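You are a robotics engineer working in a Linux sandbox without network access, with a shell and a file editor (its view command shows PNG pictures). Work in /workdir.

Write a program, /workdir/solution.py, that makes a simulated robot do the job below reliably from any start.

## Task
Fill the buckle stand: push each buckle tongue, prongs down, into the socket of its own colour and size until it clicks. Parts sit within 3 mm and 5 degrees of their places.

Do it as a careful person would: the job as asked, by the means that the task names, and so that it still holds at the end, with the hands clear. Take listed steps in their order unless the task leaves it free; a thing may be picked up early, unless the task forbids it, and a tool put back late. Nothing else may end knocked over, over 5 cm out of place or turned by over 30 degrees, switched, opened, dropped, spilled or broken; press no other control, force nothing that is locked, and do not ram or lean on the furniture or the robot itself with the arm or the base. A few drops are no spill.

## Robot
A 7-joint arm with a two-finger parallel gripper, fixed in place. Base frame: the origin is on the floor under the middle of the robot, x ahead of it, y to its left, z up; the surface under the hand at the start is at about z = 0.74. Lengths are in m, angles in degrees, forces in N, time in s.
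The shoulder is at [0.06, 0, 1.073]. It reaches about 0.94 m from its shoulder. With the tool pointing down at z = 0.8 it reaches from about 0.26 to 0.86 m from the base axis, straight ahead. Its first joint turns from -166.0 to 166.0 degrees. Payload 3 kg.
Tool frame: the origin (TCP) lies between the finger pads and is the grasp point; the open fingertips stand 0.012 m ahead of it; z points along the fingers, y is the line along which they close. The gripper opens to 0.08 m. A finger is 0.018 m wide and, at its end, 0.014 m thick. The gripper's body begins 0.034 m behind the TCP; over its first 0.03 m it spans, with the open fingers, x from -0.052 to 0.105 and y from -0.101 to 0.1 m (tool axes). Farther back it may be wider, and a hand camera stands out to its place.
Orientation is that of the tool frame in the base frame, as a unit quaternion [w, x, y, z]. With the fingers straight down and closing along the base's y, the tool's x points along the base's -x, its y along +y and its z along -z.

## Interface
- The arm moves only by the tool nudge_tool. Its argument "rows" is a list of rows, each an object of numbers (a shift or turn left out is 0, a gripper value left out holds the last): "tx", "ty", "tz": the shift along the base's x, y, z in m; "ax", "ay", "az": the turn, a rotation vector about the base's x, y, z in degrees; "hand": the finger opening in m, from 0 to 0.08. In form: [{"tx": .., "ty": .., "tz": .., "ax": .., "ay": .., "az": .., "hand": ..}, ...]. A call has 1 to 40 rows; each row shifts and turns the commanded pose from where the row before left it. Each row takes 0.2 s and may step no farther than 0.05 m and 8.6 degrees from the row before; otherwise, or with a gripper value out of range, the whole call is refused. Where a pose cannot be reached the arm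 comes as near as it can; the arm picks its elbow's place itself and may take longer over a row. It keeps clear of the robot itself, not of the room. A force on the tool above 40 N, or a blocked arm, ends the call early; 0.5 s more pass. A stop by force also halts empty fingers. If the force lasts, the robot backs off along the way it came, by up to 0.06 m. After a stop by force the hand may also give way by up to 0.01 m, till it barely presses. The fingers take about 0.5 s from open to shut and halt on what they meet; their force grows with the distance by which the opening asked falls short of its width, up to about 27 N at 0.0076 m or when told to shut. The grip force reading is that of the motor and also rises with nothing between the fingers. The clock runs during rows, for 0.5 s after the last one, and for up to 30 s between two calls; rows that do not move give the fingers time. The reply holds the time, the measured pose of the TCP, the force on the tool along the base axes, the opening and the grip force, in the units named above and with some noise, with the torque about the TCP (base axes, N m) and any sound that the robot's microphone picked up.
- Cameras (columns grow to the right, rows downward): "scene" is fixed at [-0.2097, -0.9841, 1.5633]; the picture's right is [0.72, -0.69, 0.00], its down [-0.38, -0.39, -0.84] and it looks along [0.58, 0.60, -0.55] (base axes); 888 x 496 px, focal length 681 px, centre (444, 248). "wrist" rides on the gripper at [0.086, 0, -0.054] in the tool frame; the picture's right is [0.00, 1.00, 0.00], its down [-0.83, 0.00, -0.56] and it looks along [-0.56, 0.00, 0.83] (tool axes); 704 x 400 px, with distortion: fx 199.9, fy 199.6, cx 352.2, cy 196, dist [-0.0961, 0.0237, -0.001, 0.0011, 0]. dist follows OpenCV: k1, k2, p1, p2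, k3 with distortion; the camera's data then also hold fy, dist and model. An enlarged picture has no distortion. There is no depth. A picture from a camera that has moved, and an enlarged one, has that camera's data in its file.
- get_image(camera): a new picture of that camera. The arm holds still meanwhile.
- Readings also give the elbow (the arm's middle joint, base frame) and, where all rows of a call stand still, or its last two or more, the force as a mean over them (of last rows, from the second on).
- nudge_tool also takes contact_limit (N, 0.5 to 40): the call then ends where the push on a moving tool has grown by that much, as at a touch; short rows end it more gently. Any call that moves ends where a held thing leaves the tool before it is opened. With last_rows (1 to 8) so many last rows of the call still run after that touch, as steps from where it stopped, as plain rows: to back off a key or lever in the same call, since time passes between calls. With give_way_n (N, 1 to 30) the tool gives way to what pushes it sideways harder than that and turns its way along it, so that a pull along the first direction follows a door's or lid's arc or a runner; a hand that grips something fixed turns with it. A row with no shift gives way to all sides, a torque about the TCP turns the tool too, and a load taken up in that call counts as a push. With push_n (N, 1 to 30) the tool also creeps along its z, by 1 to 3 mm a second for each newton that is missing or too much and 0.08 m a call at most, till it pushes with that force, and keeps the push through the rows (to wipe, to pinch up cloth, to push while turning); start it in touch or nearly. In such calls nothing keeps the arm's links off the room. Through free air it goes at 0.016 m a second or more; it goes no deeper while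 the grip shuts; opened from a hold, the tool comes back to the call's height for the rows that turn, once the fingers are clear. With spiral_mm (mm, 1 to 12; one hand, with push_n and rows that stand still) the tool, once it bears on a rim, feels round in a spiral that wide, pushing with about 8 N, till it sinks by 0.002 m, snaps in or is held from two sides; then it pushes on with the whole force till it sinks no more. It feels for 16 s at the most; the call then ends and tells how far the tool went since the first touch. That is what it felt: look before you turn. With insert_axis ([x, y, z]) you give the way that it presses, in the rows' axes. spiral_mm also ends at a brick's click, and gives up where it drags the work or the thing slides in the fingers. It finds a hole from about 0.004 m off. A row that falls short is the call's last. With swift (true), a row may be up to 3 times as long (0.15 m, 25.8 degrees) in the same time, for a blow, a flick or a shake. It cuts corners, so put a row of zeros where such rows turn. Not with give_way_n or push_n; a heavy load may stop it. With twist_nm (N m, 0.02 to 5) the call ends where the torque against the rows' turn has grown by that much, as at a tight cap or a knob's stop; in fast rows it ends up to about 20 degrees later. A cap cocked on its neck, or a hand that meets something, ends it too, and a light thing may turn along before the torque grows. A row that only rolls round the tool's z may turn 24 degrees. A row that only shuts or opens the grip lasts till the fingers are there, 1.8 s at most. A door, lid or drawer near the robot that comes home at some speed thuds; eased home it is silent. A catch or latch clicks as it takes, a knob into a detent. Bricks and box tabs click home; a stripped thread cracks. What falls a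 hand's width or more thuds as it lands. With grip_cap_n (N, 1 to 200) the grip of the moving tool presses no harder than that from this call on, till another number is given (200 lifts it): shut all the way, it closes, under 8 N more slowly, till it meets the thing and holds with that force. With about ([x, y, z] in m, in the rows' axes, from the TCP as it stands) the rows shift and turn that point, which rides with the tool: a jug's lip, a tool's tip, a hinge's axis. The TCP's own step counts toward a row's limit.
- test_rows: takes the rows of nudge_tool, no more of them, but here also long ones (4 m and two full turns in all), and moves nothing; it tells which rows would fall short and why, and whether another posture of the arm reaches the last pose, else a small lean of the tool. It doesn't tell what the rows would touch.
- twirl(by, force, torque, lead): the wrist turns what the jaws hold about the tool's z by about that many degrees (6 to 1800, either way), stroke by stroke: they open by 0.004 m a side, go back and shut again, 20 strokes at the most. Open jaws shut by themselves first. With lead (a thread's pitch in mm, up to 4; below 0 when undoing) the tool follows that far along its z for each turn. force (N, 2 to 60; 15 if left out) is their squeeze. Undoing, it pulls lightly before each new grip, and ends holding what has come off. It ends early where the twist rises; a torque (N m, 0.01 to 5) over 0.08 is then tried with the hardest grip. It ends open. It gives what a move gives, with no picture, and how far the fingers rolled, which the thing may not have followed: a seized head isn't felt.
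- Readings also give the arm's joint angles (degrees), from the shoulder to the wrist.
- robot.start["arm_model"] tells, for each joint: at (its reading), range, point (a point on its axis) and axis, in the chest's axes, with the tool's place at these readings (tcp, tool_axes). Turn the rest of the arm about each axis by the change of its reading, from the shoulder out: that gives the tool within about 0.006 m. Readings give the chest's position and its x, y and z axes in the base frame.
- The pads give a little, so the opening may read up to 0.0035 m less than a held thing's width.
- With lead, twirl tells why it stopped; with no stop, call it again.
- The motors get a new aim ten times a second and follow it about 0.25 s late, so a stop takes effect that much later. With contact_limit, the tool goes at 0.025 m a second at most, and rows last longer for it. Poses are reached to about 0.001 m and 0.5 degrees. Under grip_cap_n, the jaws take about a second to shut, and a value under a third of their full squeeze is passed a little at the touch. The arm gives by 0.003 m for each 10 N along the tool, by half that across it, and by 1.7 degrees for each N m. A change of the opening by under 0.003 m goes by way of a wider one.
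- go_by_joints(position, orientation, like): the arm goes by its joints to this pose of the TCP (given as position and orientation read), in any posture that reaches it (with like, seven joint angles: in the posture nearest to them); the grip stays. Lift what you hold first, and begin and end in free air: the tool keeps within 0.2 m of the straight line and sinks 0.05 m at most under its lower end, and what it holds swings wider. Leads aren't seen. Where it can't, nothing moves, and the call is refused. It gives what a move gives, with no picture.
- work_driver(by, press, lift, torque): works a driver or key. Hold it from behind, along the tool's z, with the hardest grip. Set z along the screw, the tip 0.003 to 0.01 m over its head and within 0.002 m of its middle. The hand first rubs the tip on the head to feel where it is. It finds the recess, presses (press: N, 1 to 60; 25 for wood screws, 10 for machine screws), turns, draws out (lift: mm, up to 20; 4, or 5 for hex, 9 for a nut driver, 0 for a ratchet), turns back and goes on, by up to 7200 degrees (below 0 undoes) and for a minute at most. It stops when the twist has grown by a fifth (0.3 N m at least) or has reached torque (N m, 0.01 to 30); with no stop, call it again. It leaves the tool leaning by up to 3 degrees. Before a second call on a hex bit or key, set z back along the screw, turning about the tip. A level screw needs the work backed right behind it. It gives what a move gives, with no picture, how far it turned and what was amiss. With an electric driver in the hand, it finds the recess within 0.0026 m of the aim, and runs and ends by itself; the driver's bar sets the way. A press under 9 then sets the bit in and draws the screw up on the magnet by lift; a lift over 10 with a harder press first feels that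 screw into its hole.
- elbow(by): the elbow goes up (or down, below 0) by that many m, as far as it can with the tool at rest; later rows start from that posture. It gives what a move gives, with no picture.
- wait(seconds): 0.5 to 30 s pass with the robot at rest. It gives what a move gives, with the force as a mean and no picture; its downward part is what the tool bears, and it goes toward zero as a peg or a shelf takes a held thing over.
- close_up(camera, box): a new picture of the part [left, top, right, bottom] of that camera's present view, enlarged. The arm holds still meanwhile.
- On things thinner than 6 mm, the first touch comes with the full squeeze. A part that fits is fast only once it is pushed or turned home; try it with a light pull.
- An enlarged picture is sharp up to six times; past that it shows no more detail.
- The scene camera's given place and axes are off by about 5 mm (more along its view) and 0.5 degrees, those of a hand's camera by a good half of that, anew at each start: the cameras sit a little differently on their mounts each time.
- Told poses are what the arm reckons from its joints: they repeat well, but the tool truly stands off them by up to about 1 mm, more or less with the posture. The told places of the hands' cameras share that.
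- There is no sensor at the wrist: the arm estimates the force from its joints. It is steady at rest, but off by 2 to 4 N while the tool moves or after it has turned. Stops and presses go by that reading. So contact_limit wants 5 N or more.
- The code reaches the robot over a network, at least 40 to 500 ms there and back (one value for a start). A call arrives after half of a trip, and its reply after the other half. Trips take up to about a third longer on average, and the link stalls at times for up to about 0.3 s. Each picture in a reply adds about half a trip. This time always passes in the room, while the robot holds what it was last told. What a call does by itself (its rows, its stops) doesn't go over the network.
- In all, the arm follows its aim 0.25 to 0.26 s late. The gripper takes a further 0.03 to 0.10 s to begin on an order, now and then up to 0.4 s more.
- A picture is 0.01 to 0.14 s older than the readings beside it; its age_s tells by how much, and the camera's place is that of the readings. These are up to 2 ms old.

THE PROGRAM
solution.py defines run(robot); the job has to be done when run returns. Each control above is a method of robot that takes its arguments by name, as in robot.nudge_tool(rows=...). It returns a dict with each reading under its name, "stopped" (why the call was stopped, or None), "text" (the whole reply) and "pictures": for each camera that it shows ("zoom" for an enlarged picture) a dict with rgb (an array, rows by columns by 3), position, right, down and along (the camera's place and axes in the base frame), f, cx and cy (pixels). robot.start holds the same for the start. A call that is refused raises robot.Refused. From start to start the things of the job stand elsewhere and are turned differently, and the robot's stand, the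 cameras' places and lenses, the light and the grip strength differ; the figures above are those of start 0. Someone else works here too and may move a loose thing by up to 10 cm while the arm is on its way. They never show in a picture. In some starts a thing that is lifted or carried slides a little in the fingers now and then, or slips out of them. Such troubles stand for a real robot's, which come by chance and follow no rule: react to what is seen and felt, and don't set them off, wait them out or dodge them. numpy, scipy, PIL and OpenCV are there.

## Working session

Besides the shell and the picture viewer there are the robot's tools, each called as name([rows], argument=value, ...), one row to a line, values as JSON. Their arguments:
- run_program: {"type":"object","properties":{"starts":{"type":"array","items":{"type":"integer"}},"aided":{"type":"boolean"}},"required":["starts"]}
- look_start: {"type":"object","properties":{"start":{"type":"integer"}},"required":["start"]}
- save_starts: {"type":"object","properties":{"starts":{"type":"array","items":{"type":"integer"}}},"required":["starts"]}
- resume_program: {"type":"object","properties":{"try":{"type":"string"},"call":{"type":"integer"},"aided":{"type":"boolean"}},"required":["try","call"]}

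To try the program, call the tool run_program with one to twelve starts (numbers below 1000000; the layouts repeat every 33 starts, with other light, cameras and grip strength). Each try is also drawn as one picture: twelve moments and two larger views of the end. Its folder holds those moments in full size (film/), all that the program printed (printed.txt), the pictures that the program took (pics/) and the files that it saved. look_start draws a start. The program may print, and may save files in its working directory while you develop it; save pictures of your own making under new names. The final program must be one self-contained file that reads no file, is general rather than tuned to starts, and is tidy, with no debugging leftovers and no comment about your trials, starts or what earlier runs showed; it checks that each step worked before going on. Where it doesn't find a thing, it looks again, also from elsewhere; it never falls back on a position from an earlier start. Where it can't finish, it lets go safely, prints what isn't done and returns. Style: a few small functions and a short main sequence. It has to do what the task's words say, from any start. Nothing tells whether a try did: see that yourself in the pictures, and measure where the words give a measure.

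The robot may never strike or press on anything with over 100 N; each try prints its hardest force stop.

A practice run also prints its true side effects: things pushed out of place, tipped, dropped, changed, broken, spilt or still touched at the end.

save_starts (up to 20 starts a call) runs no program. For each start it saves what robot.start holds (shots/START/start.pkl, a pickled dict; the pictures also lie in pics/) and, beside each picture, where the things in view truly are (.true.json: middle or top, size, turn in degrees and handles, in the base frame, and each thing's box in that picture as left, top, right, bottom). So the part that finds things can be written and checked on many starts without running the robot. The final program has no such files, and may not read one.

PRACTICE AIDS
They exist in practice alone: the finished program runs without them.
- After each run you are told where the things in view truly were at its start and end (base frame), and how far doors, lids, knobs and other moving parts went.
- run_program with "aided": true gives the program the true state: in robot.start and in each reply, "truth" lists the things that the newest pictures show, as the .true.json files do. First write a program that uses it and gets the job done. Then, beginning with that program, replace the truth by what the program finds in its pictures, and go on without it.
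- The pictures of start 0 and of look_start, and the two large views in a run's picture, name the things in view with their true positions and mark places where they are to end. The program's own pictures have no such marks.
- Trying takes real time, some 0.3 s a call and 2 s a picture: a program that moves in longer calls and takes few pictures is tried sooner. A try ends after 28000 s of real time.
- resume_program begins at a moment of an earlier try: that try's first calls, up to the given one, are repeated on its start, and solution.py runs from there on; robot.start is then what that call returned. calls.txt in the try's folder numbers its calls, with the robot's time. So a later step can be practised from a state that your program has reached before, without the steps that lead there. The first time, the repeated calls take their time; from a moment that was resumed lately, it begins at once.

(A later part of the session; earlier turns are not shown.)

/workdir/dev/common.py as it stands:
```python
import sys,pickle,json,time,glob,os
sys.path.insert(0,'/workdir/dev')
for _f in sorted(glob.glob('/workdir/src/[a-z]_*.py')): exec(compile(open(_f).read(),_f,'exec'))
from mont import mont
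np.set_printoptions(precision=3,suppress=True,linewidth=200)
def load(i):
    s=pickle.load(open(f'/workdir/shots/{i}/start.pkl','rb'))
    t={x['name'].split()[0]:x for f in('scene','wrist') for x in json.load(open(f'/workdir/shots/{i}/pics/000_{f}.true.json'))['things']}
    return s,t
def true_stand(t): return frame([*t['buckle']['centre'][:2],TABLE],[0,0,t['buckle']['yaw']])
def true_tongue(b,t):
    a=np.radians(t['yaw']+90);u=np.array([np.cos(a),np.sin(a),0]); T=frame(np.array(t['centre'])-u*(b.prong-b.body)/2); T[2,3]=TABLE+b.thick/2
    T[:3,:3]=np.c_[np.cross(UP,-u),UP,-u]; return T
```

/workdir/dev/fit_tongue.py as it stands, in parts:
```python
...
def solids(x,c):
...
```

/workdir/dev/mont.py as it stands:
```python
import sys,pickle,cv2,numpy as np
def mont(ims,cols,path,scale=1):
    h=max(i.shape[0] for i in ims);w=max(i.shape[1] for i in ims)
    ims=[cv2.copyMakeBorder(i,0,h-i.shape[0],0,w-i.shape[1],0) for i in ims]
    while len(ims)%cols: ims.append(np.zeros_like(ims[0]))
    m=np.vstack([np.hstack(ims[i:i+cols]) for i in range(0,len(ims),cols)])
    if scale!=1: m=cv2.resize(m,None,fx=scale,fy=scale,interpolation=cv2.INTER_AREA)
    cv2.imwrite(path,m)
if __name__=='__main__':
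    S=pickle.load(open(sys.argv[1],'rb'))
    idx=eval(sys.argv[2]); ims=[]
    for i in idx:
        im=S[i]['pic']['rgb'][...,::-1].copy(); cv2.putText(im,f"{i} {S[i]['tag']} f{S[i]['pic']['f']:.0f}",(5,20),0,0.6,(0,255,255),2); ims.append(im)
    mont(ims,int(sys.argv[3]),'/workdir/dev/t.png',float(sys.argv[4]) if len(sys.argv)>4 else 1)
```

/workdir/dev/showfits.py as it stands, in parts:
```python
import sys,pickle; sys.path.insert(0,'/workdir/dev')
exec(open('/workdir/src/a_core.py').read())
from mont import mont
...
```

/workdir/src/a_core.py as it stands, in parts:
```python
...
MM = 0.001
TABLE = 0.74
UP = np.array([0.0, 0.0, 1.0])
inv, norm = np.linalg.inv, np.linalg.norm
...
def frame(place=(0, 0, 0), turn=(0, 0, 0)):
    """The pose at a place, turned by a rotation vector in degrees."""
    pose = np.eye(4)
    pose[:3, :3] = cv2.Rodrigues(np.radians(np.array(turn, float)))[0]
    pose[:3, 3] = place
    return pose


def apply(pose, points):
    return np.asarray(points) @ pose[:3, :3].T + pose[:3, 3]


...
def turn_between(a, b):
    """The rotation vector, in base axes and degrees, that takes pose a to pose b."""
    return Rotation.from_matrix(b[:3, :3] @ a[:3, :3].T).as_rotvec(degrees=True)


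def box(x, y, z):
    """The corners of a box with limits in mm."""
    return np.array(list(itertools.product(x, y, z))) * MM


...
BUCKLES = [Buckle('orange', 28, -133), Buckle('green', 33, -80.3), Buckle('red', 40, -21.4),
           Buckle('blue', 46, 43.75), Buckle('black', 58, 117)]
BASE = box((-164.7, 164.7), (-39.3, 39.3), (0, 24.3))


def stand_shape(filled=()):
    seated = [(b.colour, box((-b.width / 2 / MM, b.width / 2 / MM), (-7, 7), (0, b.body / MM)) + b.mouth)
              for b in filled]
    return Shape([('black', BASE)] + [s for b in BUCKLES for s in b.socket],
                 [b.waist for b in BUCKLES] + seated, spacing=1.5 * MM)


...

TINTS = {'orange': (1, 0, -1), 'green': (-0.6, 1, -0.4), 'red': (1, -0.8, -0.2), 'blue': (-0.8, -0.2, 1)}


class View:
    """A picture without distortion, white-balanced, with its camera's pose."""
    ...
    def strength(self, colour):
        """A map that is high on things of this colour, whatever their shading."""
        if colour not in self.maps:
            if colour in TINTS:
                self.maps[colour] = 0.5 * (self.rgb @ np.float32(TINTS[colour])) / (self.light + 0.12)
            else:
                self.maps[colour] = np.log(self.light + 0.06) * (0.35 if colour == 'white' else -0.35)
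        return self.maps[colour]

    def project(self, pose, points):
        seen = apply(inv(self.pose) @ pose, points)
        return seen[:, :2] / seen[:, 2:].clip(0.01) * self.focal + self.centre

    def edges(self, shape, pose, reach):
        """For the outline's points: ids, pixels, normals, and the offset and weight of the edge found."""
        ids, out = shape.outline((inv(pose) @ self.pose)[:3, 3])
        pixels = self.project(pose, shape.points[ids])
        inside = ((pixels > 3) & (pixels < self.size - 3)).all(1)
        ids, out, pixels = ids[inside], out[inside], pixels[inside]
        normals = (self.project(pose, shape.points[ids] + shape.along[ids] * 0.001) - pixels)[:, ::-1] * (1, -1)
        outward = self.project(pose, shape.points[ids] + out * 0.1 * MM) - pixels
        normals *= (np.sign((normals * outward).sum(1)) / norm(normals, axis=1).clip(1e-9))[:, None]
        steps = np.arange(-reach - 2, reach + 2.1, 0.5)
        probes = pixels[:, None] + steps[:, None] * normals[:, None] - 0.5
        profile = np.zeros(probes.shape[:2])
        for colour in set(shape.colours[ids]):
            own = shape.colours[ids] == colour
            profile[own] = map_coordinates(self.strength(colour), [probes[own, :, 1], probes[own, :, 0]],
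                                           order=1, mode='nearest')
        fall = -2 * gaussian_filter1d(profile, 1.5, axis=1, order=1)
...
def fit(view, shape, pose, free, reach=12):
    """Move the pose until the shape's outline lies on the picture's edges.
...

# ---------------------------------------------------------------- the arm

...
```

View /workdir/dev/t.png

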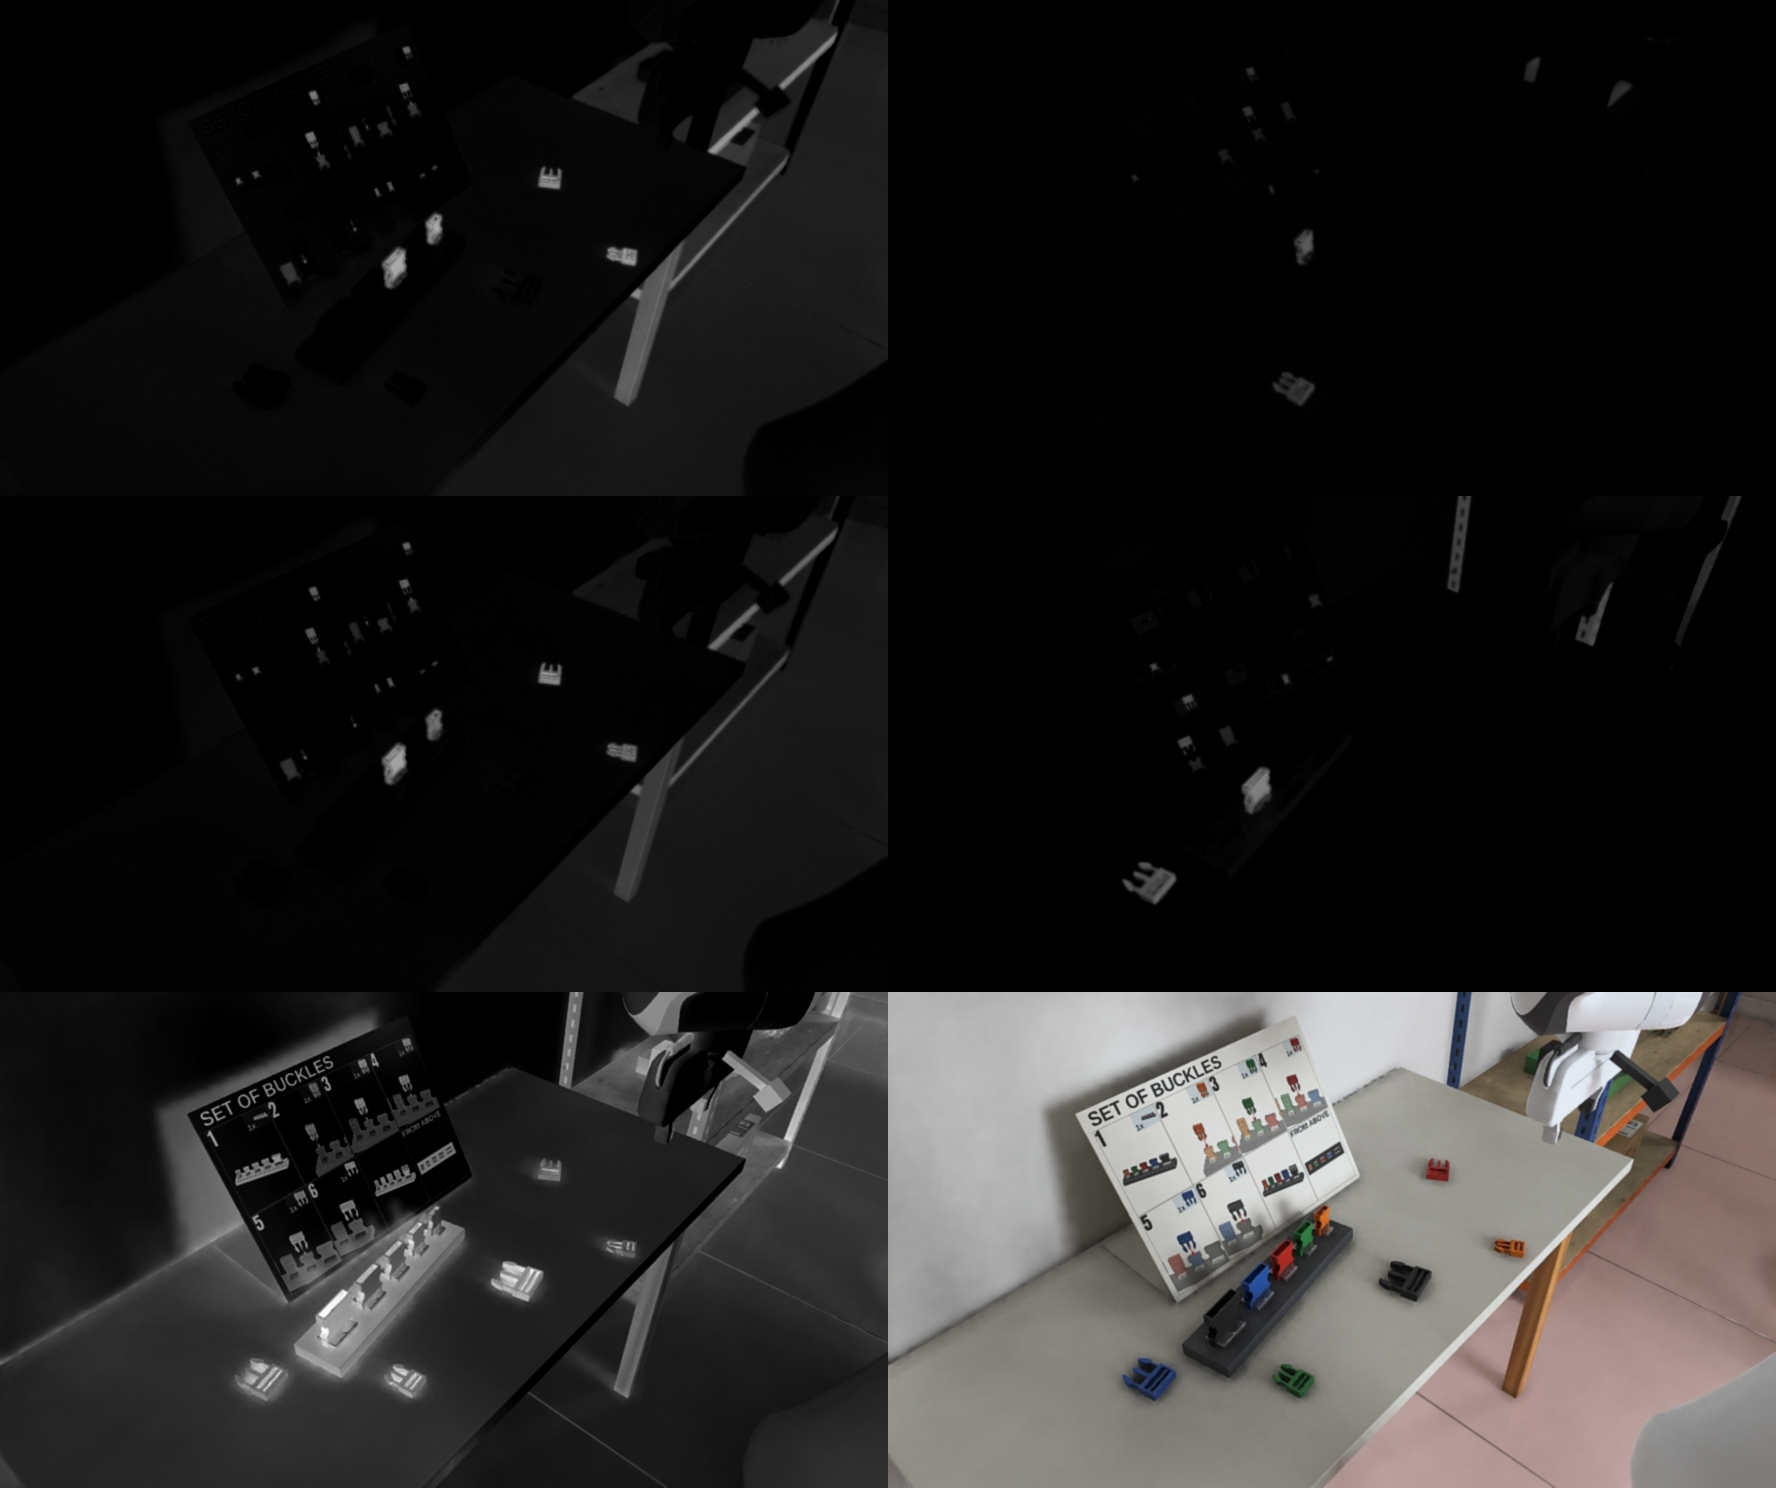

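```bash
cd /workdir; cat > dev/t1.py <<'EOF'
exec(open('/workdir/dev/common.py').read())
R={b.colour:[] for b in BUCKLES}
for i in range(33):
  for cam in ['scene']:
    s,t=load(i); v=View(s['pictures'][cam]); S=true_stand(t)
    hsv=cv2.cvtColor(v.rgb.astype('f4'),cv2.COLOR_RGB2HSV)
    for b in BUCKLES:
        if b.colour not in t: continue
        p=v.project(np.eye(4),[t[b.colour]['centre']])[0].astype(int)
        sl=np.s_[max(0,p[1]-14):p[1]+15,max(0,p[0]-14):p[0]+15]
        w=v.strength(b.colour)[sl]; m=w>np.percentile(w,15)*.35+.65*np.percentile(w,97)
        h=hsv[sl][m]; h[:,0]=(h[:,0]+60)%360-60
        R[b.colour].append(np.percentile(h,[10,50,90],axis=0).T.ravel())
for c in R:
    a=np.array(R[c]); print(c); print(a.min(0)); print(np.median(a,0)); print(a.max(0))
for f in ['runs/006_start4/shots.pkl','runs/008_start1/shots.pkl']:
  for s in pickle.load(open(f,'rb'))[:23]:
    v=View(s['pic']); hsv=cv2.cvtColor(v.rgb.astype('f4'),cv2.COLOR_RGB2HSV)[::3,::3].reshape(-1,3); hsv[:,0]=(hsv[:,0]+60)%360-60
    m=hsv[(hsv[:,1]>.5)&(hsv[:,2]>.1)]; d=hsv[hsv[:,2]<.3]
    print(s['tag'],len(m),np.percentile(m,[10,50,90],axis=0).T.ravel().round(2) if len(m)>300 else '', 'dark',len(d),np.percentile(d,[10,50,90],axis=0).T.ravel().round(2)[3:] if len(d) else '')
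EOF
python dev/t1.py
```

```text
orange
[14.328 19.448 21.314  0.58   0.667  0.776  0.233  0.361  0.464]
[18.981 21.197 22.453  0.661  0.732  0.846  0.274  0.434  0.546]
[20.688 22.645 24.017  0.716  0.789  0.911  0.36   0.506  0.602]
green
[108.797 117.191 123.007   0.32    0.395   0.477   0.095   0.147   0.184]
[120.498 125.341 128.499   0.398   0.469   0.578   0.136   0.211   0.262]
[128.136 130.671 132.181   0.434   0.501   0.648   0.181   0.244   0.321]
red
[0.375 1.615 2.327 0.483 0.57  0.677 0.17  0.286 0.37 ]
[1.565 2.526 3.716 0.616 0.677 0.786 0.221 0.358 0.437]
[2.251 3.324 5.081 0.681 0.741 0.903 0.357 0.425 0.509]
blue
[219.754 220.847 221.735   0.459   0.553   0.636   0.128   0.193   0.245]
[221.155 222.178 223.512   0.536   0.611   0.706   0.189   0.277   0.33 ]
[222.293 223.849 226.93    0.615   0.687   0.805   0.242   0.315   0.41 ]
black
[-39.186  -1.922  29.84    0.013   0.027   0.048   0.024   0.037   0.048]
[ 1.962 30.99  47.774  0.043  0.1    0.178  0.045  0.072  0.093]
[ 98.366 242.153 280.801   0.155   0.238   0.404   0.075   0.112   0.134]
orange 3083 [18.17 22.14 22.87  0.62  0.79  0.81  0.4   0.62  0.65] dark 1298 [0.07 0.32 0.53 0.11 0.16 0.27]
orange 3254 [18.88 22.   22.95  0.67  0.77  0.8   0.26  0.63  0.71] dark 689 [0.21 0.61 0.84 0.14 0.19 0.27]
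orange 4155 [16.39 21.54 22.79  0.64  0.78  0.81  0.22  0.58  0.65] dark 1096 [0.32 0.63 0.81 0.11 0.18 0.27]
orange 4726 [17.75 21.34 23.15  0.63  0.78  0.82  0.25  0.54  0.65] dark 4019 [0.04 0.07 0.73 0.12 0.15 0.26]
orange 4101 [16.13 21.8  22.95  0.67  0.79  0.82  0.19  0.53  0.64] dark 1013 [0.4  0.73 0.84 0.1  0.19 0.28]
red 4431 [0.5  1.48 2.31 0.59 0.7  0.72 0.38 0.51 0.53] dark 2989 [0.16 0.24 0.41 0.12 0.17 0.27]
red 6076 [0.5  1.49 3.83 0.58 0.68 0.71 0.18 0.52 0.59] dark 2205 [0.12 0.47 0.7  0.14 0.19 0.27]
red 6048 [-0.13  1.53  4.66  0.55  0.65  0.72  0.18  0.47  0.55] dark 3719 [0.19 0.4  0.66 0.12 0.17 0.29]
red 4180 [0.88 1.76 3.35 0.57 0.69 0.73 0.23 0.47 0.53] dark 1865 [0.18 0.49 0.71 0.1  0.21 0.27]
red 6996 [-0.48  1.9   4.66  0.55  0.63  0.71  0.16  0.37  0.54] dark 4619 [0.17 0.58 0.67 0.12 0.2  0.29]
black 0  dark 8217 [0.03 0.06 0.1  0.11 0.16 0.24]
black 0  dark 7305 [0.02 0.06 0.09 0.1  0.18 0.25]
black 0  dark 8778 [0.03 0.06 0.13 0.1  0.17 0.22]
green 2547 [129.01 130.69 132.22   0.51   0.53   0.55   0.3    0.34   0.36] dark 2812 [0.06 0.15 0.49 0.1  0.16 0.29]
green 1168 [127.55 131.14 132.73   0.5    0.51   0.56   0.16   0.36   0.38] dark 2149 [0.05 0.31 0.53 0.09 0.17 0.27]
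green 170  dark 3864 [0.08 0.3  0.46 0.1  0.2  0.27]
green 1369 [129.38 130.93 132.62   0.5    0.52   0.53   0.31   0.35   0.37] dark 2256 [0.1  0.35 0.48 0.11 0.2  0.29]
green 126  dark 4746 [0.12 0.4  0.47 0.09 0.2  0.27]
blue 3832 [221.81 222.61 223.9    0.6    0.68   0.7    0.38   0.48   0.51] dark 3044 [0.08 0.12 0.21 0.11 0.17 0.26]
blue 3689 [222.14 223.03 224.68   0.58   0.65   0.68   0.25   0.48   0.52] dark 1817 [0.08 0.36 0.63 0.12 0.19 0.27]
blue 4693 [222.49 223.43 225.77   0.54   0.62   0.65   0.22   0.48   0.51] dark 4168 [0.05 0.2  0.57 0.11 0.19 0.28]
blue 3240 [222.21 223.2  225.19   0.56   0.65   0.69   0.24   0.47   0.51] dark 1732 [0.07 0.16 0.63 0.11 0.18 0.27]
blue 3909 [222.5  223.83 226.4    0.52   0.58   0.64   0.18   0.34   0.52] dark 3847 [0.04 0.47 0.63 0.13 0.2  0.29]
pre 0  dark 10447 [0.02 0.05 0.09 0.11 0.17 0.23]
gripped 0  dark 10304 [0.03 0.06 0.1  0.11 0.15 0.24]
lifted 0  dark 7971 [0.01 0.05 0.1  0.1  0.14 0.25]
hover 417 [  0.69 221.75 224.16   0.52   0.57   0.69   0.23   0.33   0.45] dark 7901 [0.02 0.05 0.11 0.11 0.19 0.28]
stand 3197 [  0.81 220.61 223.25   0.58   0.71   0.75   0.22   0.52   0.79] dark 11576 [0.06 0.11 0.21 0.17 0.23 0.28]
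hover 445 [  0.83 221.13 223.59   0.52   0.57   0.7    0.23   0.33   0.45] dark 8426 [0.02 0.05 0.11 0.1  0.18 0.27]
stand 3133 [  0.56 220.58 223.1    0.57   0.71   0.75   0.22   0.53   0.8 ] dark 11467 [0.06 0.12 0.21 0.18 0.24 0.28]
scene 1313 [219.35 220.7  222.03   0.59   0.68   0.82   0.15   0.33   0.52] dark 18563 [0.01 0.05 0.15 0.11 0.18 0.27]
pushed 2415 [220.93 221.63 223.01   0.57   0.63   0.68   0.23   0.7    0.78] dark 8916 [0.02 0.08 0.19 0.12 0.22 0.28]
scene 590 [  0.84 220.45 222.99   0.61   0.75   0.82   0.11   0.36   0.54] dark 17108 [0.01 0.04 0.1  0.1  0.2  0.28]
```

```bash
cd /workdir; python - <<'EOF'
s=open('src/a_core.py').read()
s=s.replace('''TINTS = {'orange': (1, 0, -1), 'green': (-0.6, 1, -0.4), 'red': (1, -0.8, -0.2), 'blue': (-0.8, -0.2, 1)}
''','''TINTS = {'orange': (1, 0, -1), 'green': (-0.6, 1, -0.4), 'red': (1, -0.8, -0.2), 'blue': (-0.8, -0.2, 1)}
HUES = {'orange': (22, 10, 0.5), 'green': (126, 25, 0.3), 'red': (1, 11, 0.45), 'blue': (222, 15, 0.4)}
''')
s=s.replace('''        if colour not in self.maps:
            if colour in TINTS:
                self.maps[colour] = 0.5 * (self.rgb @ np.float32(TINTS[colour])) / (self.light + 0.12)
            else:
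                self.maps[colour] = np.log(self.light + 0.06) * (0.35 if colour == 'white' else -0.35)
        return self.maps[colour]
''','''        if colour not in self.maps:
            self.maps[colour] = (0.5 * (self.rgb @ np.float32(TINTS[colour])) / (self.light + 0.12)
                                 if colour in TINTS else -0.35 * np.log(self.light + 0.06))
        return self.maps[colour]

    def mask(self, colour):
        """1 on the pixels of this colour, else 0."""
        hue, saturation, value = cv2.split(cv2.cvtColor(np.float32(self.rgb), cv2.COLOR_RGB2HSV))
        if colour not in HUES:
            return np.uint8((value < 0.24) & (saturation * value < 0.045))
        middle, spread, least = HUES[colour]
        return np.uint8((np.abs((hue - middle + 180) % 360 - 180) < spread) & (saturation > least)
                        & (saturation * value > 0.045))

    def patches(self, colour, height, hidden=()):
        """The place at this height, and the area, of each patch of a colour outside the hidden solids."""
        mask = cv2.morphologyEx(self.mask(colour), cv2.MORPH_CLOSE, np.ones((3, 3)))
        for corners in hidden:
            cv2.fillConvexPoly(mask, cv2.convexHull(np.int32(self.project(np.eye(4), corners))), 0)
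        stats, centres = (part[1:] for part in cv2.connectedComponentsWithStats(mask)[2:])
        rays = np.c_[(centres + 0.5 - self.centre) / self.focal, np.ones(len(centres))] @ self.pose[:3, :3].T
        depths = (height - self.pose[2, 3]) / np.minimum(rays[:, 2], -1e-3)
        return zip(self.pose[:3, 3] + rays * depths[:, None], stats[:, 4] * (depths / self.focal) ** 2)

    def sample(self, image, pose, points):
        return map_coordinates(image, self.project(pose, points).T[::-1] - 0.5, order=1, output=float)
''')
a,b=s.split('# ---------------------------------------------------------------- the arm')
open('src/a_core.py','w').write(a)
open('src/c_arm.py','w').write('# ---------------------------------------------------------------- the arm'+b+'\n\n')
EOF
cat > src/b_find.py <<'EOF'
def stand_guess(view):
    """A rough pose of the stand from its row of coloured sockets, or None."""
    coloured, best, best_score = BUCKLES[:4], None, 0.5
    masks = {b.colour: cv2.dilate(view.mask(b.colour), np.ones((3, 3))) for b in BUCKLES}
    marks = [(b.colour, box((-8, 0, 8), (0,), (-20, -12, -4)) + b.mouth) for b in BUCKLES]
    marks.append(('black', box(range(-150, 151, 30), (-30, 30), (20,))))
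    spots = [(b, place) for b in coloured for place, area in view.patches(b.colour, TABLE + b.mouth[2] - 0.018)
             if 1e-4 < area < 5e-3]
    for (one, here), (two, there) in itertools.combinations(spots, 2):
        span, way = two.mouth[0] - one.mouth[0], (there - here)[:2]
        if span > 0 and abs(norm(way) - span) < 0.02:
            pose = frame((*(here + there)[:2] / 2, TABLE), UP * np.degrees(np.arctan2(way[1], way[0])))
            pose = pose @ frame((-(one.mouth[0] + two.mouth[0]) / 2, 0, 0))
            score = np.mean([view.sample(masks[colour], pose, points).mean() for colour, points in marks])
            if score > best_score:
                best, best_score = pose, score
    return best


def leaflet_pose(view, front):
    """The pose of the leaflet's lower edge: where, behind the stand, its border shows the most contrast."""
    corners, steps = LEAFLET[[0, 1, 3, 2]], np.linspace(0.03, 0.97, 30)[:, None]
    border = np.vstack([a + (b - a) * steps for a, b in zip(corners, np.roll(corners, -1, 0))])
    inward = np.repeat([(a - b) / norm(a - b) for a, b in zip(np.roll(corners, 1, 0), corners)], len(steps), 0)
    image = cv2.GaussianBlur(view.strength('black'), (0, 0), 1)

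    def contrast(pose):
        outer, inner = (view.sample(image, pose, border + inward * by * MM) for by in (-4, 4))
        return np.minimum(np.abs(outer - inner), 0.08).mean()

    return max((front @ frame((x * MM, y * MM, 0), UP * turn) for x in range(-80, 81, 5)
                for y in range(60, 126, 5) for turn in np.arange(-21, 22, 1.5)), key=contrast)
EOF
python - <<'EOF'
s=open('/workdir/src/a_core.py').read()
s=s.replace('''BASE = box((-164.7, 164.7), (-39.3, 39.3), (0, 24.3))
''','''BASE = box((-164.7, 164.7), (-39.3, 39.3), (0, 24.3))
LEAFLET = np.array([(x, y, z) for y, z in ((0, 2), (147, 265), (193, 0)) for x in (-210, 210)]) * MM
''')
open('/workdir/src/a_core.py','w').write(s)
EOF
cat > dev/t1.py <<'EOF'
exec(open('/workdir/dev/common.py').read())
ims=[];res={}
for i in range(33):
    s,t=load(i); v=View(s['pictures']['scene']); S=true_stand(t); t0=time.time()
    G=stand_guess(v); t1=time.time()
    if G is None: print(i,'none'); continue
    F,sc=fit(v,stand_shape(),G,[10,10,1,.1,.1,4],8)
    front=F@frame(turn=UP*(0 if F[:3,1]@F[:3,3]>0 else 180))
    L=leaflet_pose(v,front); D=inv(front)@L
    res[i]=S@inv(F)@L
    e=lambda P:((inv(S)@P)[:3,3]*1000).round(0).tolist()+[turn_between(S,P)[2].round(1).item()]
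    print(i,e(G),e(F),'%.2f'%sc,'leaf',D[:2,3],turn_between(front,L)[2].round(1),'%.2f %.2f'%(t1-t0,time.time()-t1), (np.array(t['leaflet']['centre'])-apply(res[i],[0,.0965,.133]),t['leaflet']['yaw'],turn_between(np.eye(4),res[i])[2].round(1)) if 'leaflet' in t else '')
    im=s['pictures']['scene']['rgb'][...,::-1].copy(); p=v.project(L,LEAFLET[[0,1,3,2]])
    cv2.polylines(im,[np.int32(p*8-4)],True,(255,0,255),1,16,3); c=np.int32(p.mean(0)); ims.append(cv2.getRectSubPix(im,(330,330),(float(c[0]),float(c[1]))))
pickle.dump(res,open('dev/leaflets.pkl','wb'))
mont(ims,7,'dev/t.png',0.85)
EOF
python dev/t1.py
```

```text
0 [-0.0, -1.0, 0.0, 1.7] [-3.0, -1.0, -0.0, 1.0] 0.88 leaf [0.04 0.08] -1.5 0.11 1.49 
1 [-9.0, 6.0, 0.0, 1.3] [-8.0, 3.0, -0.0, -0.0] 0.94 leaf [-0.05  0.08] 3.0 0.07 1.24 
2 [-9.0, -5.0, 0.0, -0.2] [-10.0, -3.0, 0.0, 0.3] 0.98 leaf [-0.     0.085] 6.0 0.06 1.18 (array([-0.002,  0.002,  0.   ]), -134.0, np.float64(-134.0))
3 [-13.0, -2.0, 0.0, 0.0] [-14.0, -4.0, 0.0, -0.2] 0.91 leaf [0.065 0.085] -10.5 0.06 1.16 
4 [8.0, -1.0, 0.0, -1.1] [4.0, 1.0, -0.0, -0.4] 0.97 leaf [-0.01  0.1 ] 9.0 0.08 1.17 (array([-0.01 ,  0.002,  0.   ]), -88.0, np.float64(-90.0))
5 [0.0, 8.0, 0.0, 0.0] [-1.0, 7.0, -0.0, -0.2] 0.97 leaf [0.08 0.09] 0.0 0.06 1.18 
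6 [-1.0, 6.0, 0.0, -0.1] [-0.0, 8.0, -0.0, 0.1] 0.89 leaf [0.02 0.09] -9.0 0.06 1.17 
7 [8.0, 2.0, 0.0, -0.5] [10.0, 3.0, -0.0, -0.4] 0.87 leaf [0.01 0.11] -12.0 0.06 1.50 (array([-0.001, -0.004,  0.   ]), -45.0, np.float64(-44.0))
8 [24.0, -19.0, 0.0, -0.6] [19.0, -15.0, -0.0, 0.0] 0.86 leaf [0.065 0.11 ] -13.5 0.07 1.15 
9 [-11.0, 4.0, 0.0, 0.4] [-10.0, 3.0, 0.0, -0.1] 0.89 leaf [0.08 0.09] -6.0 0.06 1.87 
10 [4.0, -6.0, 0.0, -1.6] [1.0, -1.0, -0.0, 0.7] 0.96 leaf [-0.01  0.11] -9.0 0.10 1.29 
11 [8.0, 15.0, 0.0, 0.5] [7.0, 12.0, -0.0, -0.7] 0.79 leaf [0.005 0.095] 10.5 0.07 1.29 
12 [0.0, -1.0, 0.0, -0.2] [0.0, -1.0, -0.0, 0.3] 0.91 leaf [-0.04  0.08] 3.0 0.07 1.33 
13 [5.0, -9.0, 0.0, 0.4] [11.0, -13.0, -0.0, -0.6] 0.92 leaf [-0.02  0.08] -1.5 0.07 1.35 
14 [-1.0, -1.0, 0.0, 0.2] [1.0, 2.0, -0.0, 0.1] 0.87 leaf [-0.025  0.09 ] 4.5 0.09 1.43 (array([-0.003,  0.002, -0.   ]), -88.0, np.float64(-88.5))
15 [11.0, -11.0, 0.0, -0.3] [9.0, -9.0, -0.0, 0.5] 0.90 leaf [-0.045  0.08 ] 7.5 0.07 1.28 
16 [-13.0, 9.0, 0.0, 1.1] [-11.0, 8.0, 0.0, 0.4] 0.82 leaf [0.01  0.085] 7.5 0.07 2.00 
17 [0.0, 4.0, 0.0, -0.1] [-2.0, 6.0, -0.0, 0.8] 0.88 leaf [0.06  0.105] 6.0 0.08 1.65 
18 [3.0, -0.0, 0.0, 0.1] [-0.0, 2.0, -0.0, 0.4] 0.92 leaf [-0.06  0.1 ] -6.0 0.08 1.40 
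19 [-2.0, 2.0, 0.0, -1.6] [-6.0, 5.0, -0.0, -0.1] 0.90 leaf [-0.075  0.09 ] 9.0 0.07 1.24 
20 [-8.0, -16.0, 0.0, 0.5] [-12.0, -15.0, -1.0, 0.3] 0.91 leaf [-0.005  0.07 ] 1.5 0.07 1.56 
21 [-17.0, 4.0, 0.0, -1.7] [-19.0, 5.0, 1.0, -0.2] 0.82 leaf [-0.06  0.1 ] 4.5 0.07 1.22 
22 [-9.0, -9.0, 0.0, -1.5] [-2.0, -5.0, -1.0, -0.6] 0.81 leaf [0.075 0.06 ] 0.0 0.07 1.40 
23 [-25.0, 6.0, 0.0, -1.8] [-26.0, 7.0, 0.0, -0.1] 0.85 leaf [0.08 0.12] 6.0 0.07 1.32 
24 [2.0, -1.0, 0.0, -1.6] [-2.0, 3.0, -0.0, 0.1] 0.96 leaf [0.08 0.08] -10.5 0.07 1.36 
25 [1.0, 8.0, 0.0, -0.4] [3.0, 11.0, -0.0, 0.3] 0.91 leaf [0.02 0.09] 1.5 0.08 1.52 (array([-0.01 ,  0.003,  0.   ]), -86.0, np.float64(-86.5))
26 [-15.0, -6.0, 0.0, -0.7] [-14.0, -7.0, -0.0, -0.4] 0.92 leaf [0.075 0.095] -13.5 0.08 1.32 
27 [-11.0, 9.0, 0.0, -0.9] [-9.0, 11.0, -0.0, -0.0] 0.75 leaf [0.025 0.105] 9.0 0.06 1.28 
28 [1.0, 9.0, 0.0, 0.1] [-4.0, 12.0, -0.0, 0.5] 0.95 leaf [0.025 0.095] 9.0 0.07 1.37 
29 [6.0, -23.0, 0.0, -1.9] [3.0, -17.0, -0.0, 0.9] 0.90 leaf [0.04  0.085] -12.0 0.07 1.28 
30 [13.0, 1.0, 0.0, -1.0] [9.0, -0.0, -0.0, 0.1] 0.89 leaf [0.005 0.105] 1.5 0.07 1.20 
31 [1.0, -8.0, 0.0, 0.7] [7.0, -13.0, -0.0, -0.8] 0.94 leaf [-0.03  0.1 ] -7.5 0.06 1.20 
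32 [-4.0, -8.0, 0.0, -1.2] [-3.0, -3.0, -1.0, 0.1] 0.89 leaf [0.005 0.1  ] 6.0 0.06 1.41 
```

View /workdir/dev/t.png

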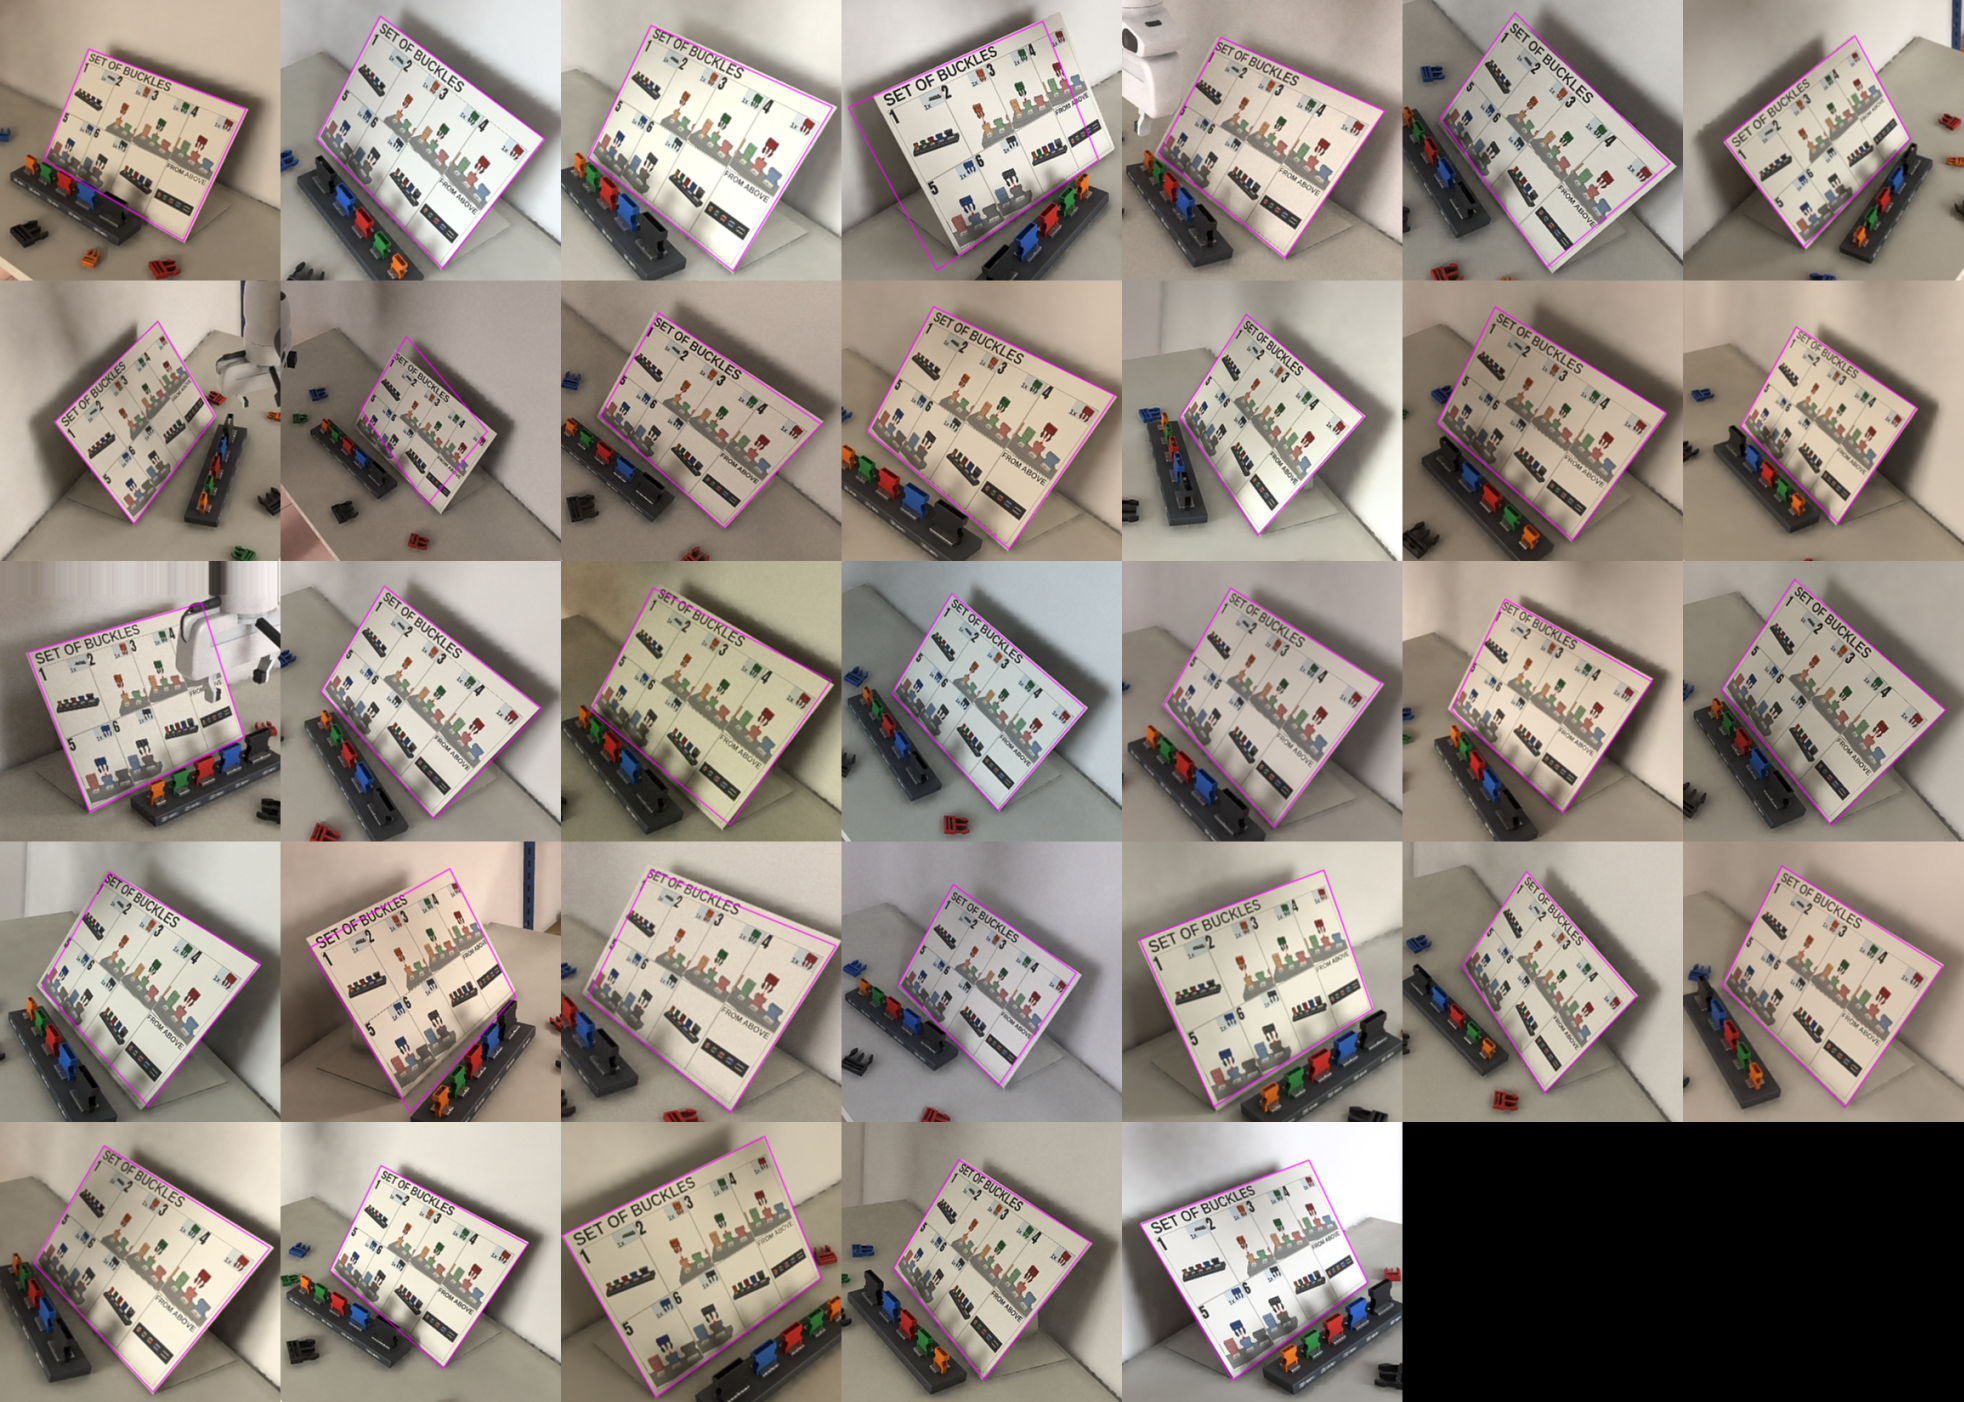

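```bash
cd /workdir; python - <<'EOF'
s=open('src/b_find.py').read()
i=s.index('def leaflet_pose')
s=s[:i]+'''def leaflet_pose(view, front):
    """The pose of the leaflet's lower edge: where, behind the stand, its blank border stands out best."""
    corners, steps = LEAFLET[[0, 1, 3, 2]], np.linspace(0.03, 0.97, 30)[:, None]
    border = np.vstack([a + (b - a) * steps for a, b in zip(corners, np.roll(corners, -1, 0))])
    inward = np.repeat([(a - b) / norm(a - b) for a, b in zip(np.roll(corners, 1, 0), corners)], len(steps), 0)
    strips = np.vstack([border + inward * by * MM for by in (-4, 4)])

    def contrast(pose):
        outer, inner = view.sample(view.strength('black'), pose, strips).reshape(2, -1)
        return (outer - inner).clip(-0.03, 0.06).mean() - 0.05 * inner.mean()

    pose = max((front @ frame((x * MM, y * MM, 0), UP * turn) for x in range(-150, 151, 6)
                for y in range(50, 141, 6) for turn in range(-24, 25, 2)), key=contrast)
    return max((pose @ frame((x * MM, y * MM, 0), UP * turn / 4)
                for x, y, turn in itertools.product(range(-6, 7, 2), repeat=3)), key=contrast)
'''
open('src/b_find.py','w').write(s)
EOF
python dev/t1.py | cut -d']' -f3-
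```

```text
 0.88 leaf [0.042 0.086] 1.0 0.12 2.04 
 0.94 leaf [-0.05   0.078] 2.5 0.08 1.56 
 0.98 leaf [-0.    0.09] 7.5 0.08 1.57 (array([-0.007,  0.004, -0.   ]), -134.0, np.float64(-132.5))
 0.91 leaf [0.111 0.075] -11.5 0.07 1.45 
 0.97 leaf [-0.008  0.094] 11.0 0.07 1.76 (array([-0.003, -0.001,  0.   ]), -88.0, np.float64(-88.0))
 0.97 leaf [0.092 0.086] 2.0 0.08 1.75 
 0.89 leaf [0.02  0.088] -8.5 0.06 1.35 
 0.87 leaf [0.01  0.108] -13.5 0.07 1.50 (array([-0.001, -0.002,  0.   ]), -45.0, np.float64(-45.5))
 0.86 leaf [0.11 0.08] -3.5 0.07 2.57 
 0.89 leaf [0.082 0.086] -3.0 0.08 2.74 
 0.96 leaf [-0.01   0.109] -9.5 0.09 2.39 
 0.79 leaf [0.004 0.096] 11.0 0.06 1.40 
 0.91 leaf [-0.04  0.08] 2.0 0.07 1.53 
 0.92 leaf [-0.022  0.082] -1.5 0.07 1.61 
 0.87 leaf [-0.024  0.092] 4.5 0.07 1.62 (array([-0.005,  0.003,  0.   ]), -88.0, np.float64(-88.5))
 0.90 leaf [-0.048  0.08 ] 7.0 0.09 2.12 
 0.82 leaf [0.004 0.098] 2.5 0.08 1.89 
 0.88 leaf [0.06  0.106] 5.5 0.07 1.47 
 0.92 leaf [-0.06  0.1 ] -5.5 0.07 1.50 
 0.90 leaf [-0.083  0.092] 10.5 0.08 1.73 
 0.91 leaf [-0.008  0.072] 0.0 0.07 1.47 
 0.82 leaf [-0.066  0.104] 2.0 0.07 1.49 
 0.81 leaf [0.1   0.082] -2.5 0.07 1.98 
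 0.85 leaf [0.068 0.146] 3.5 0.09 2.85 
 0.96 leaf [0.09  0.075] -9.0 0.08 1.71 
 0.91 leaf [0.02  0.086] 2.0 0.07 2.19 (array([-0.006,  0.002,  0.   ]), -86.0, np.float64(-86.0))
 0.92 leaf [0.072 0.098] -13.0 0.09 1.95 
 0.75 leaf [0.025 0.106] 9.5 0.13 1.74 
 0.95 leaf [0.024 0.096] 9.5 0.08 1.66 
 0.90 leaf [0.04  0.088] -12.0 0.13 1.57 
 0.89 leaf [0.004 0.104] 1.0 0.07 1.52 
 0.94 leaf [-0.032  0.102] -8.0 0.07 1.48 
 0.89 leaf [0.008 0.104] 5.5 0.07 1.46 
```

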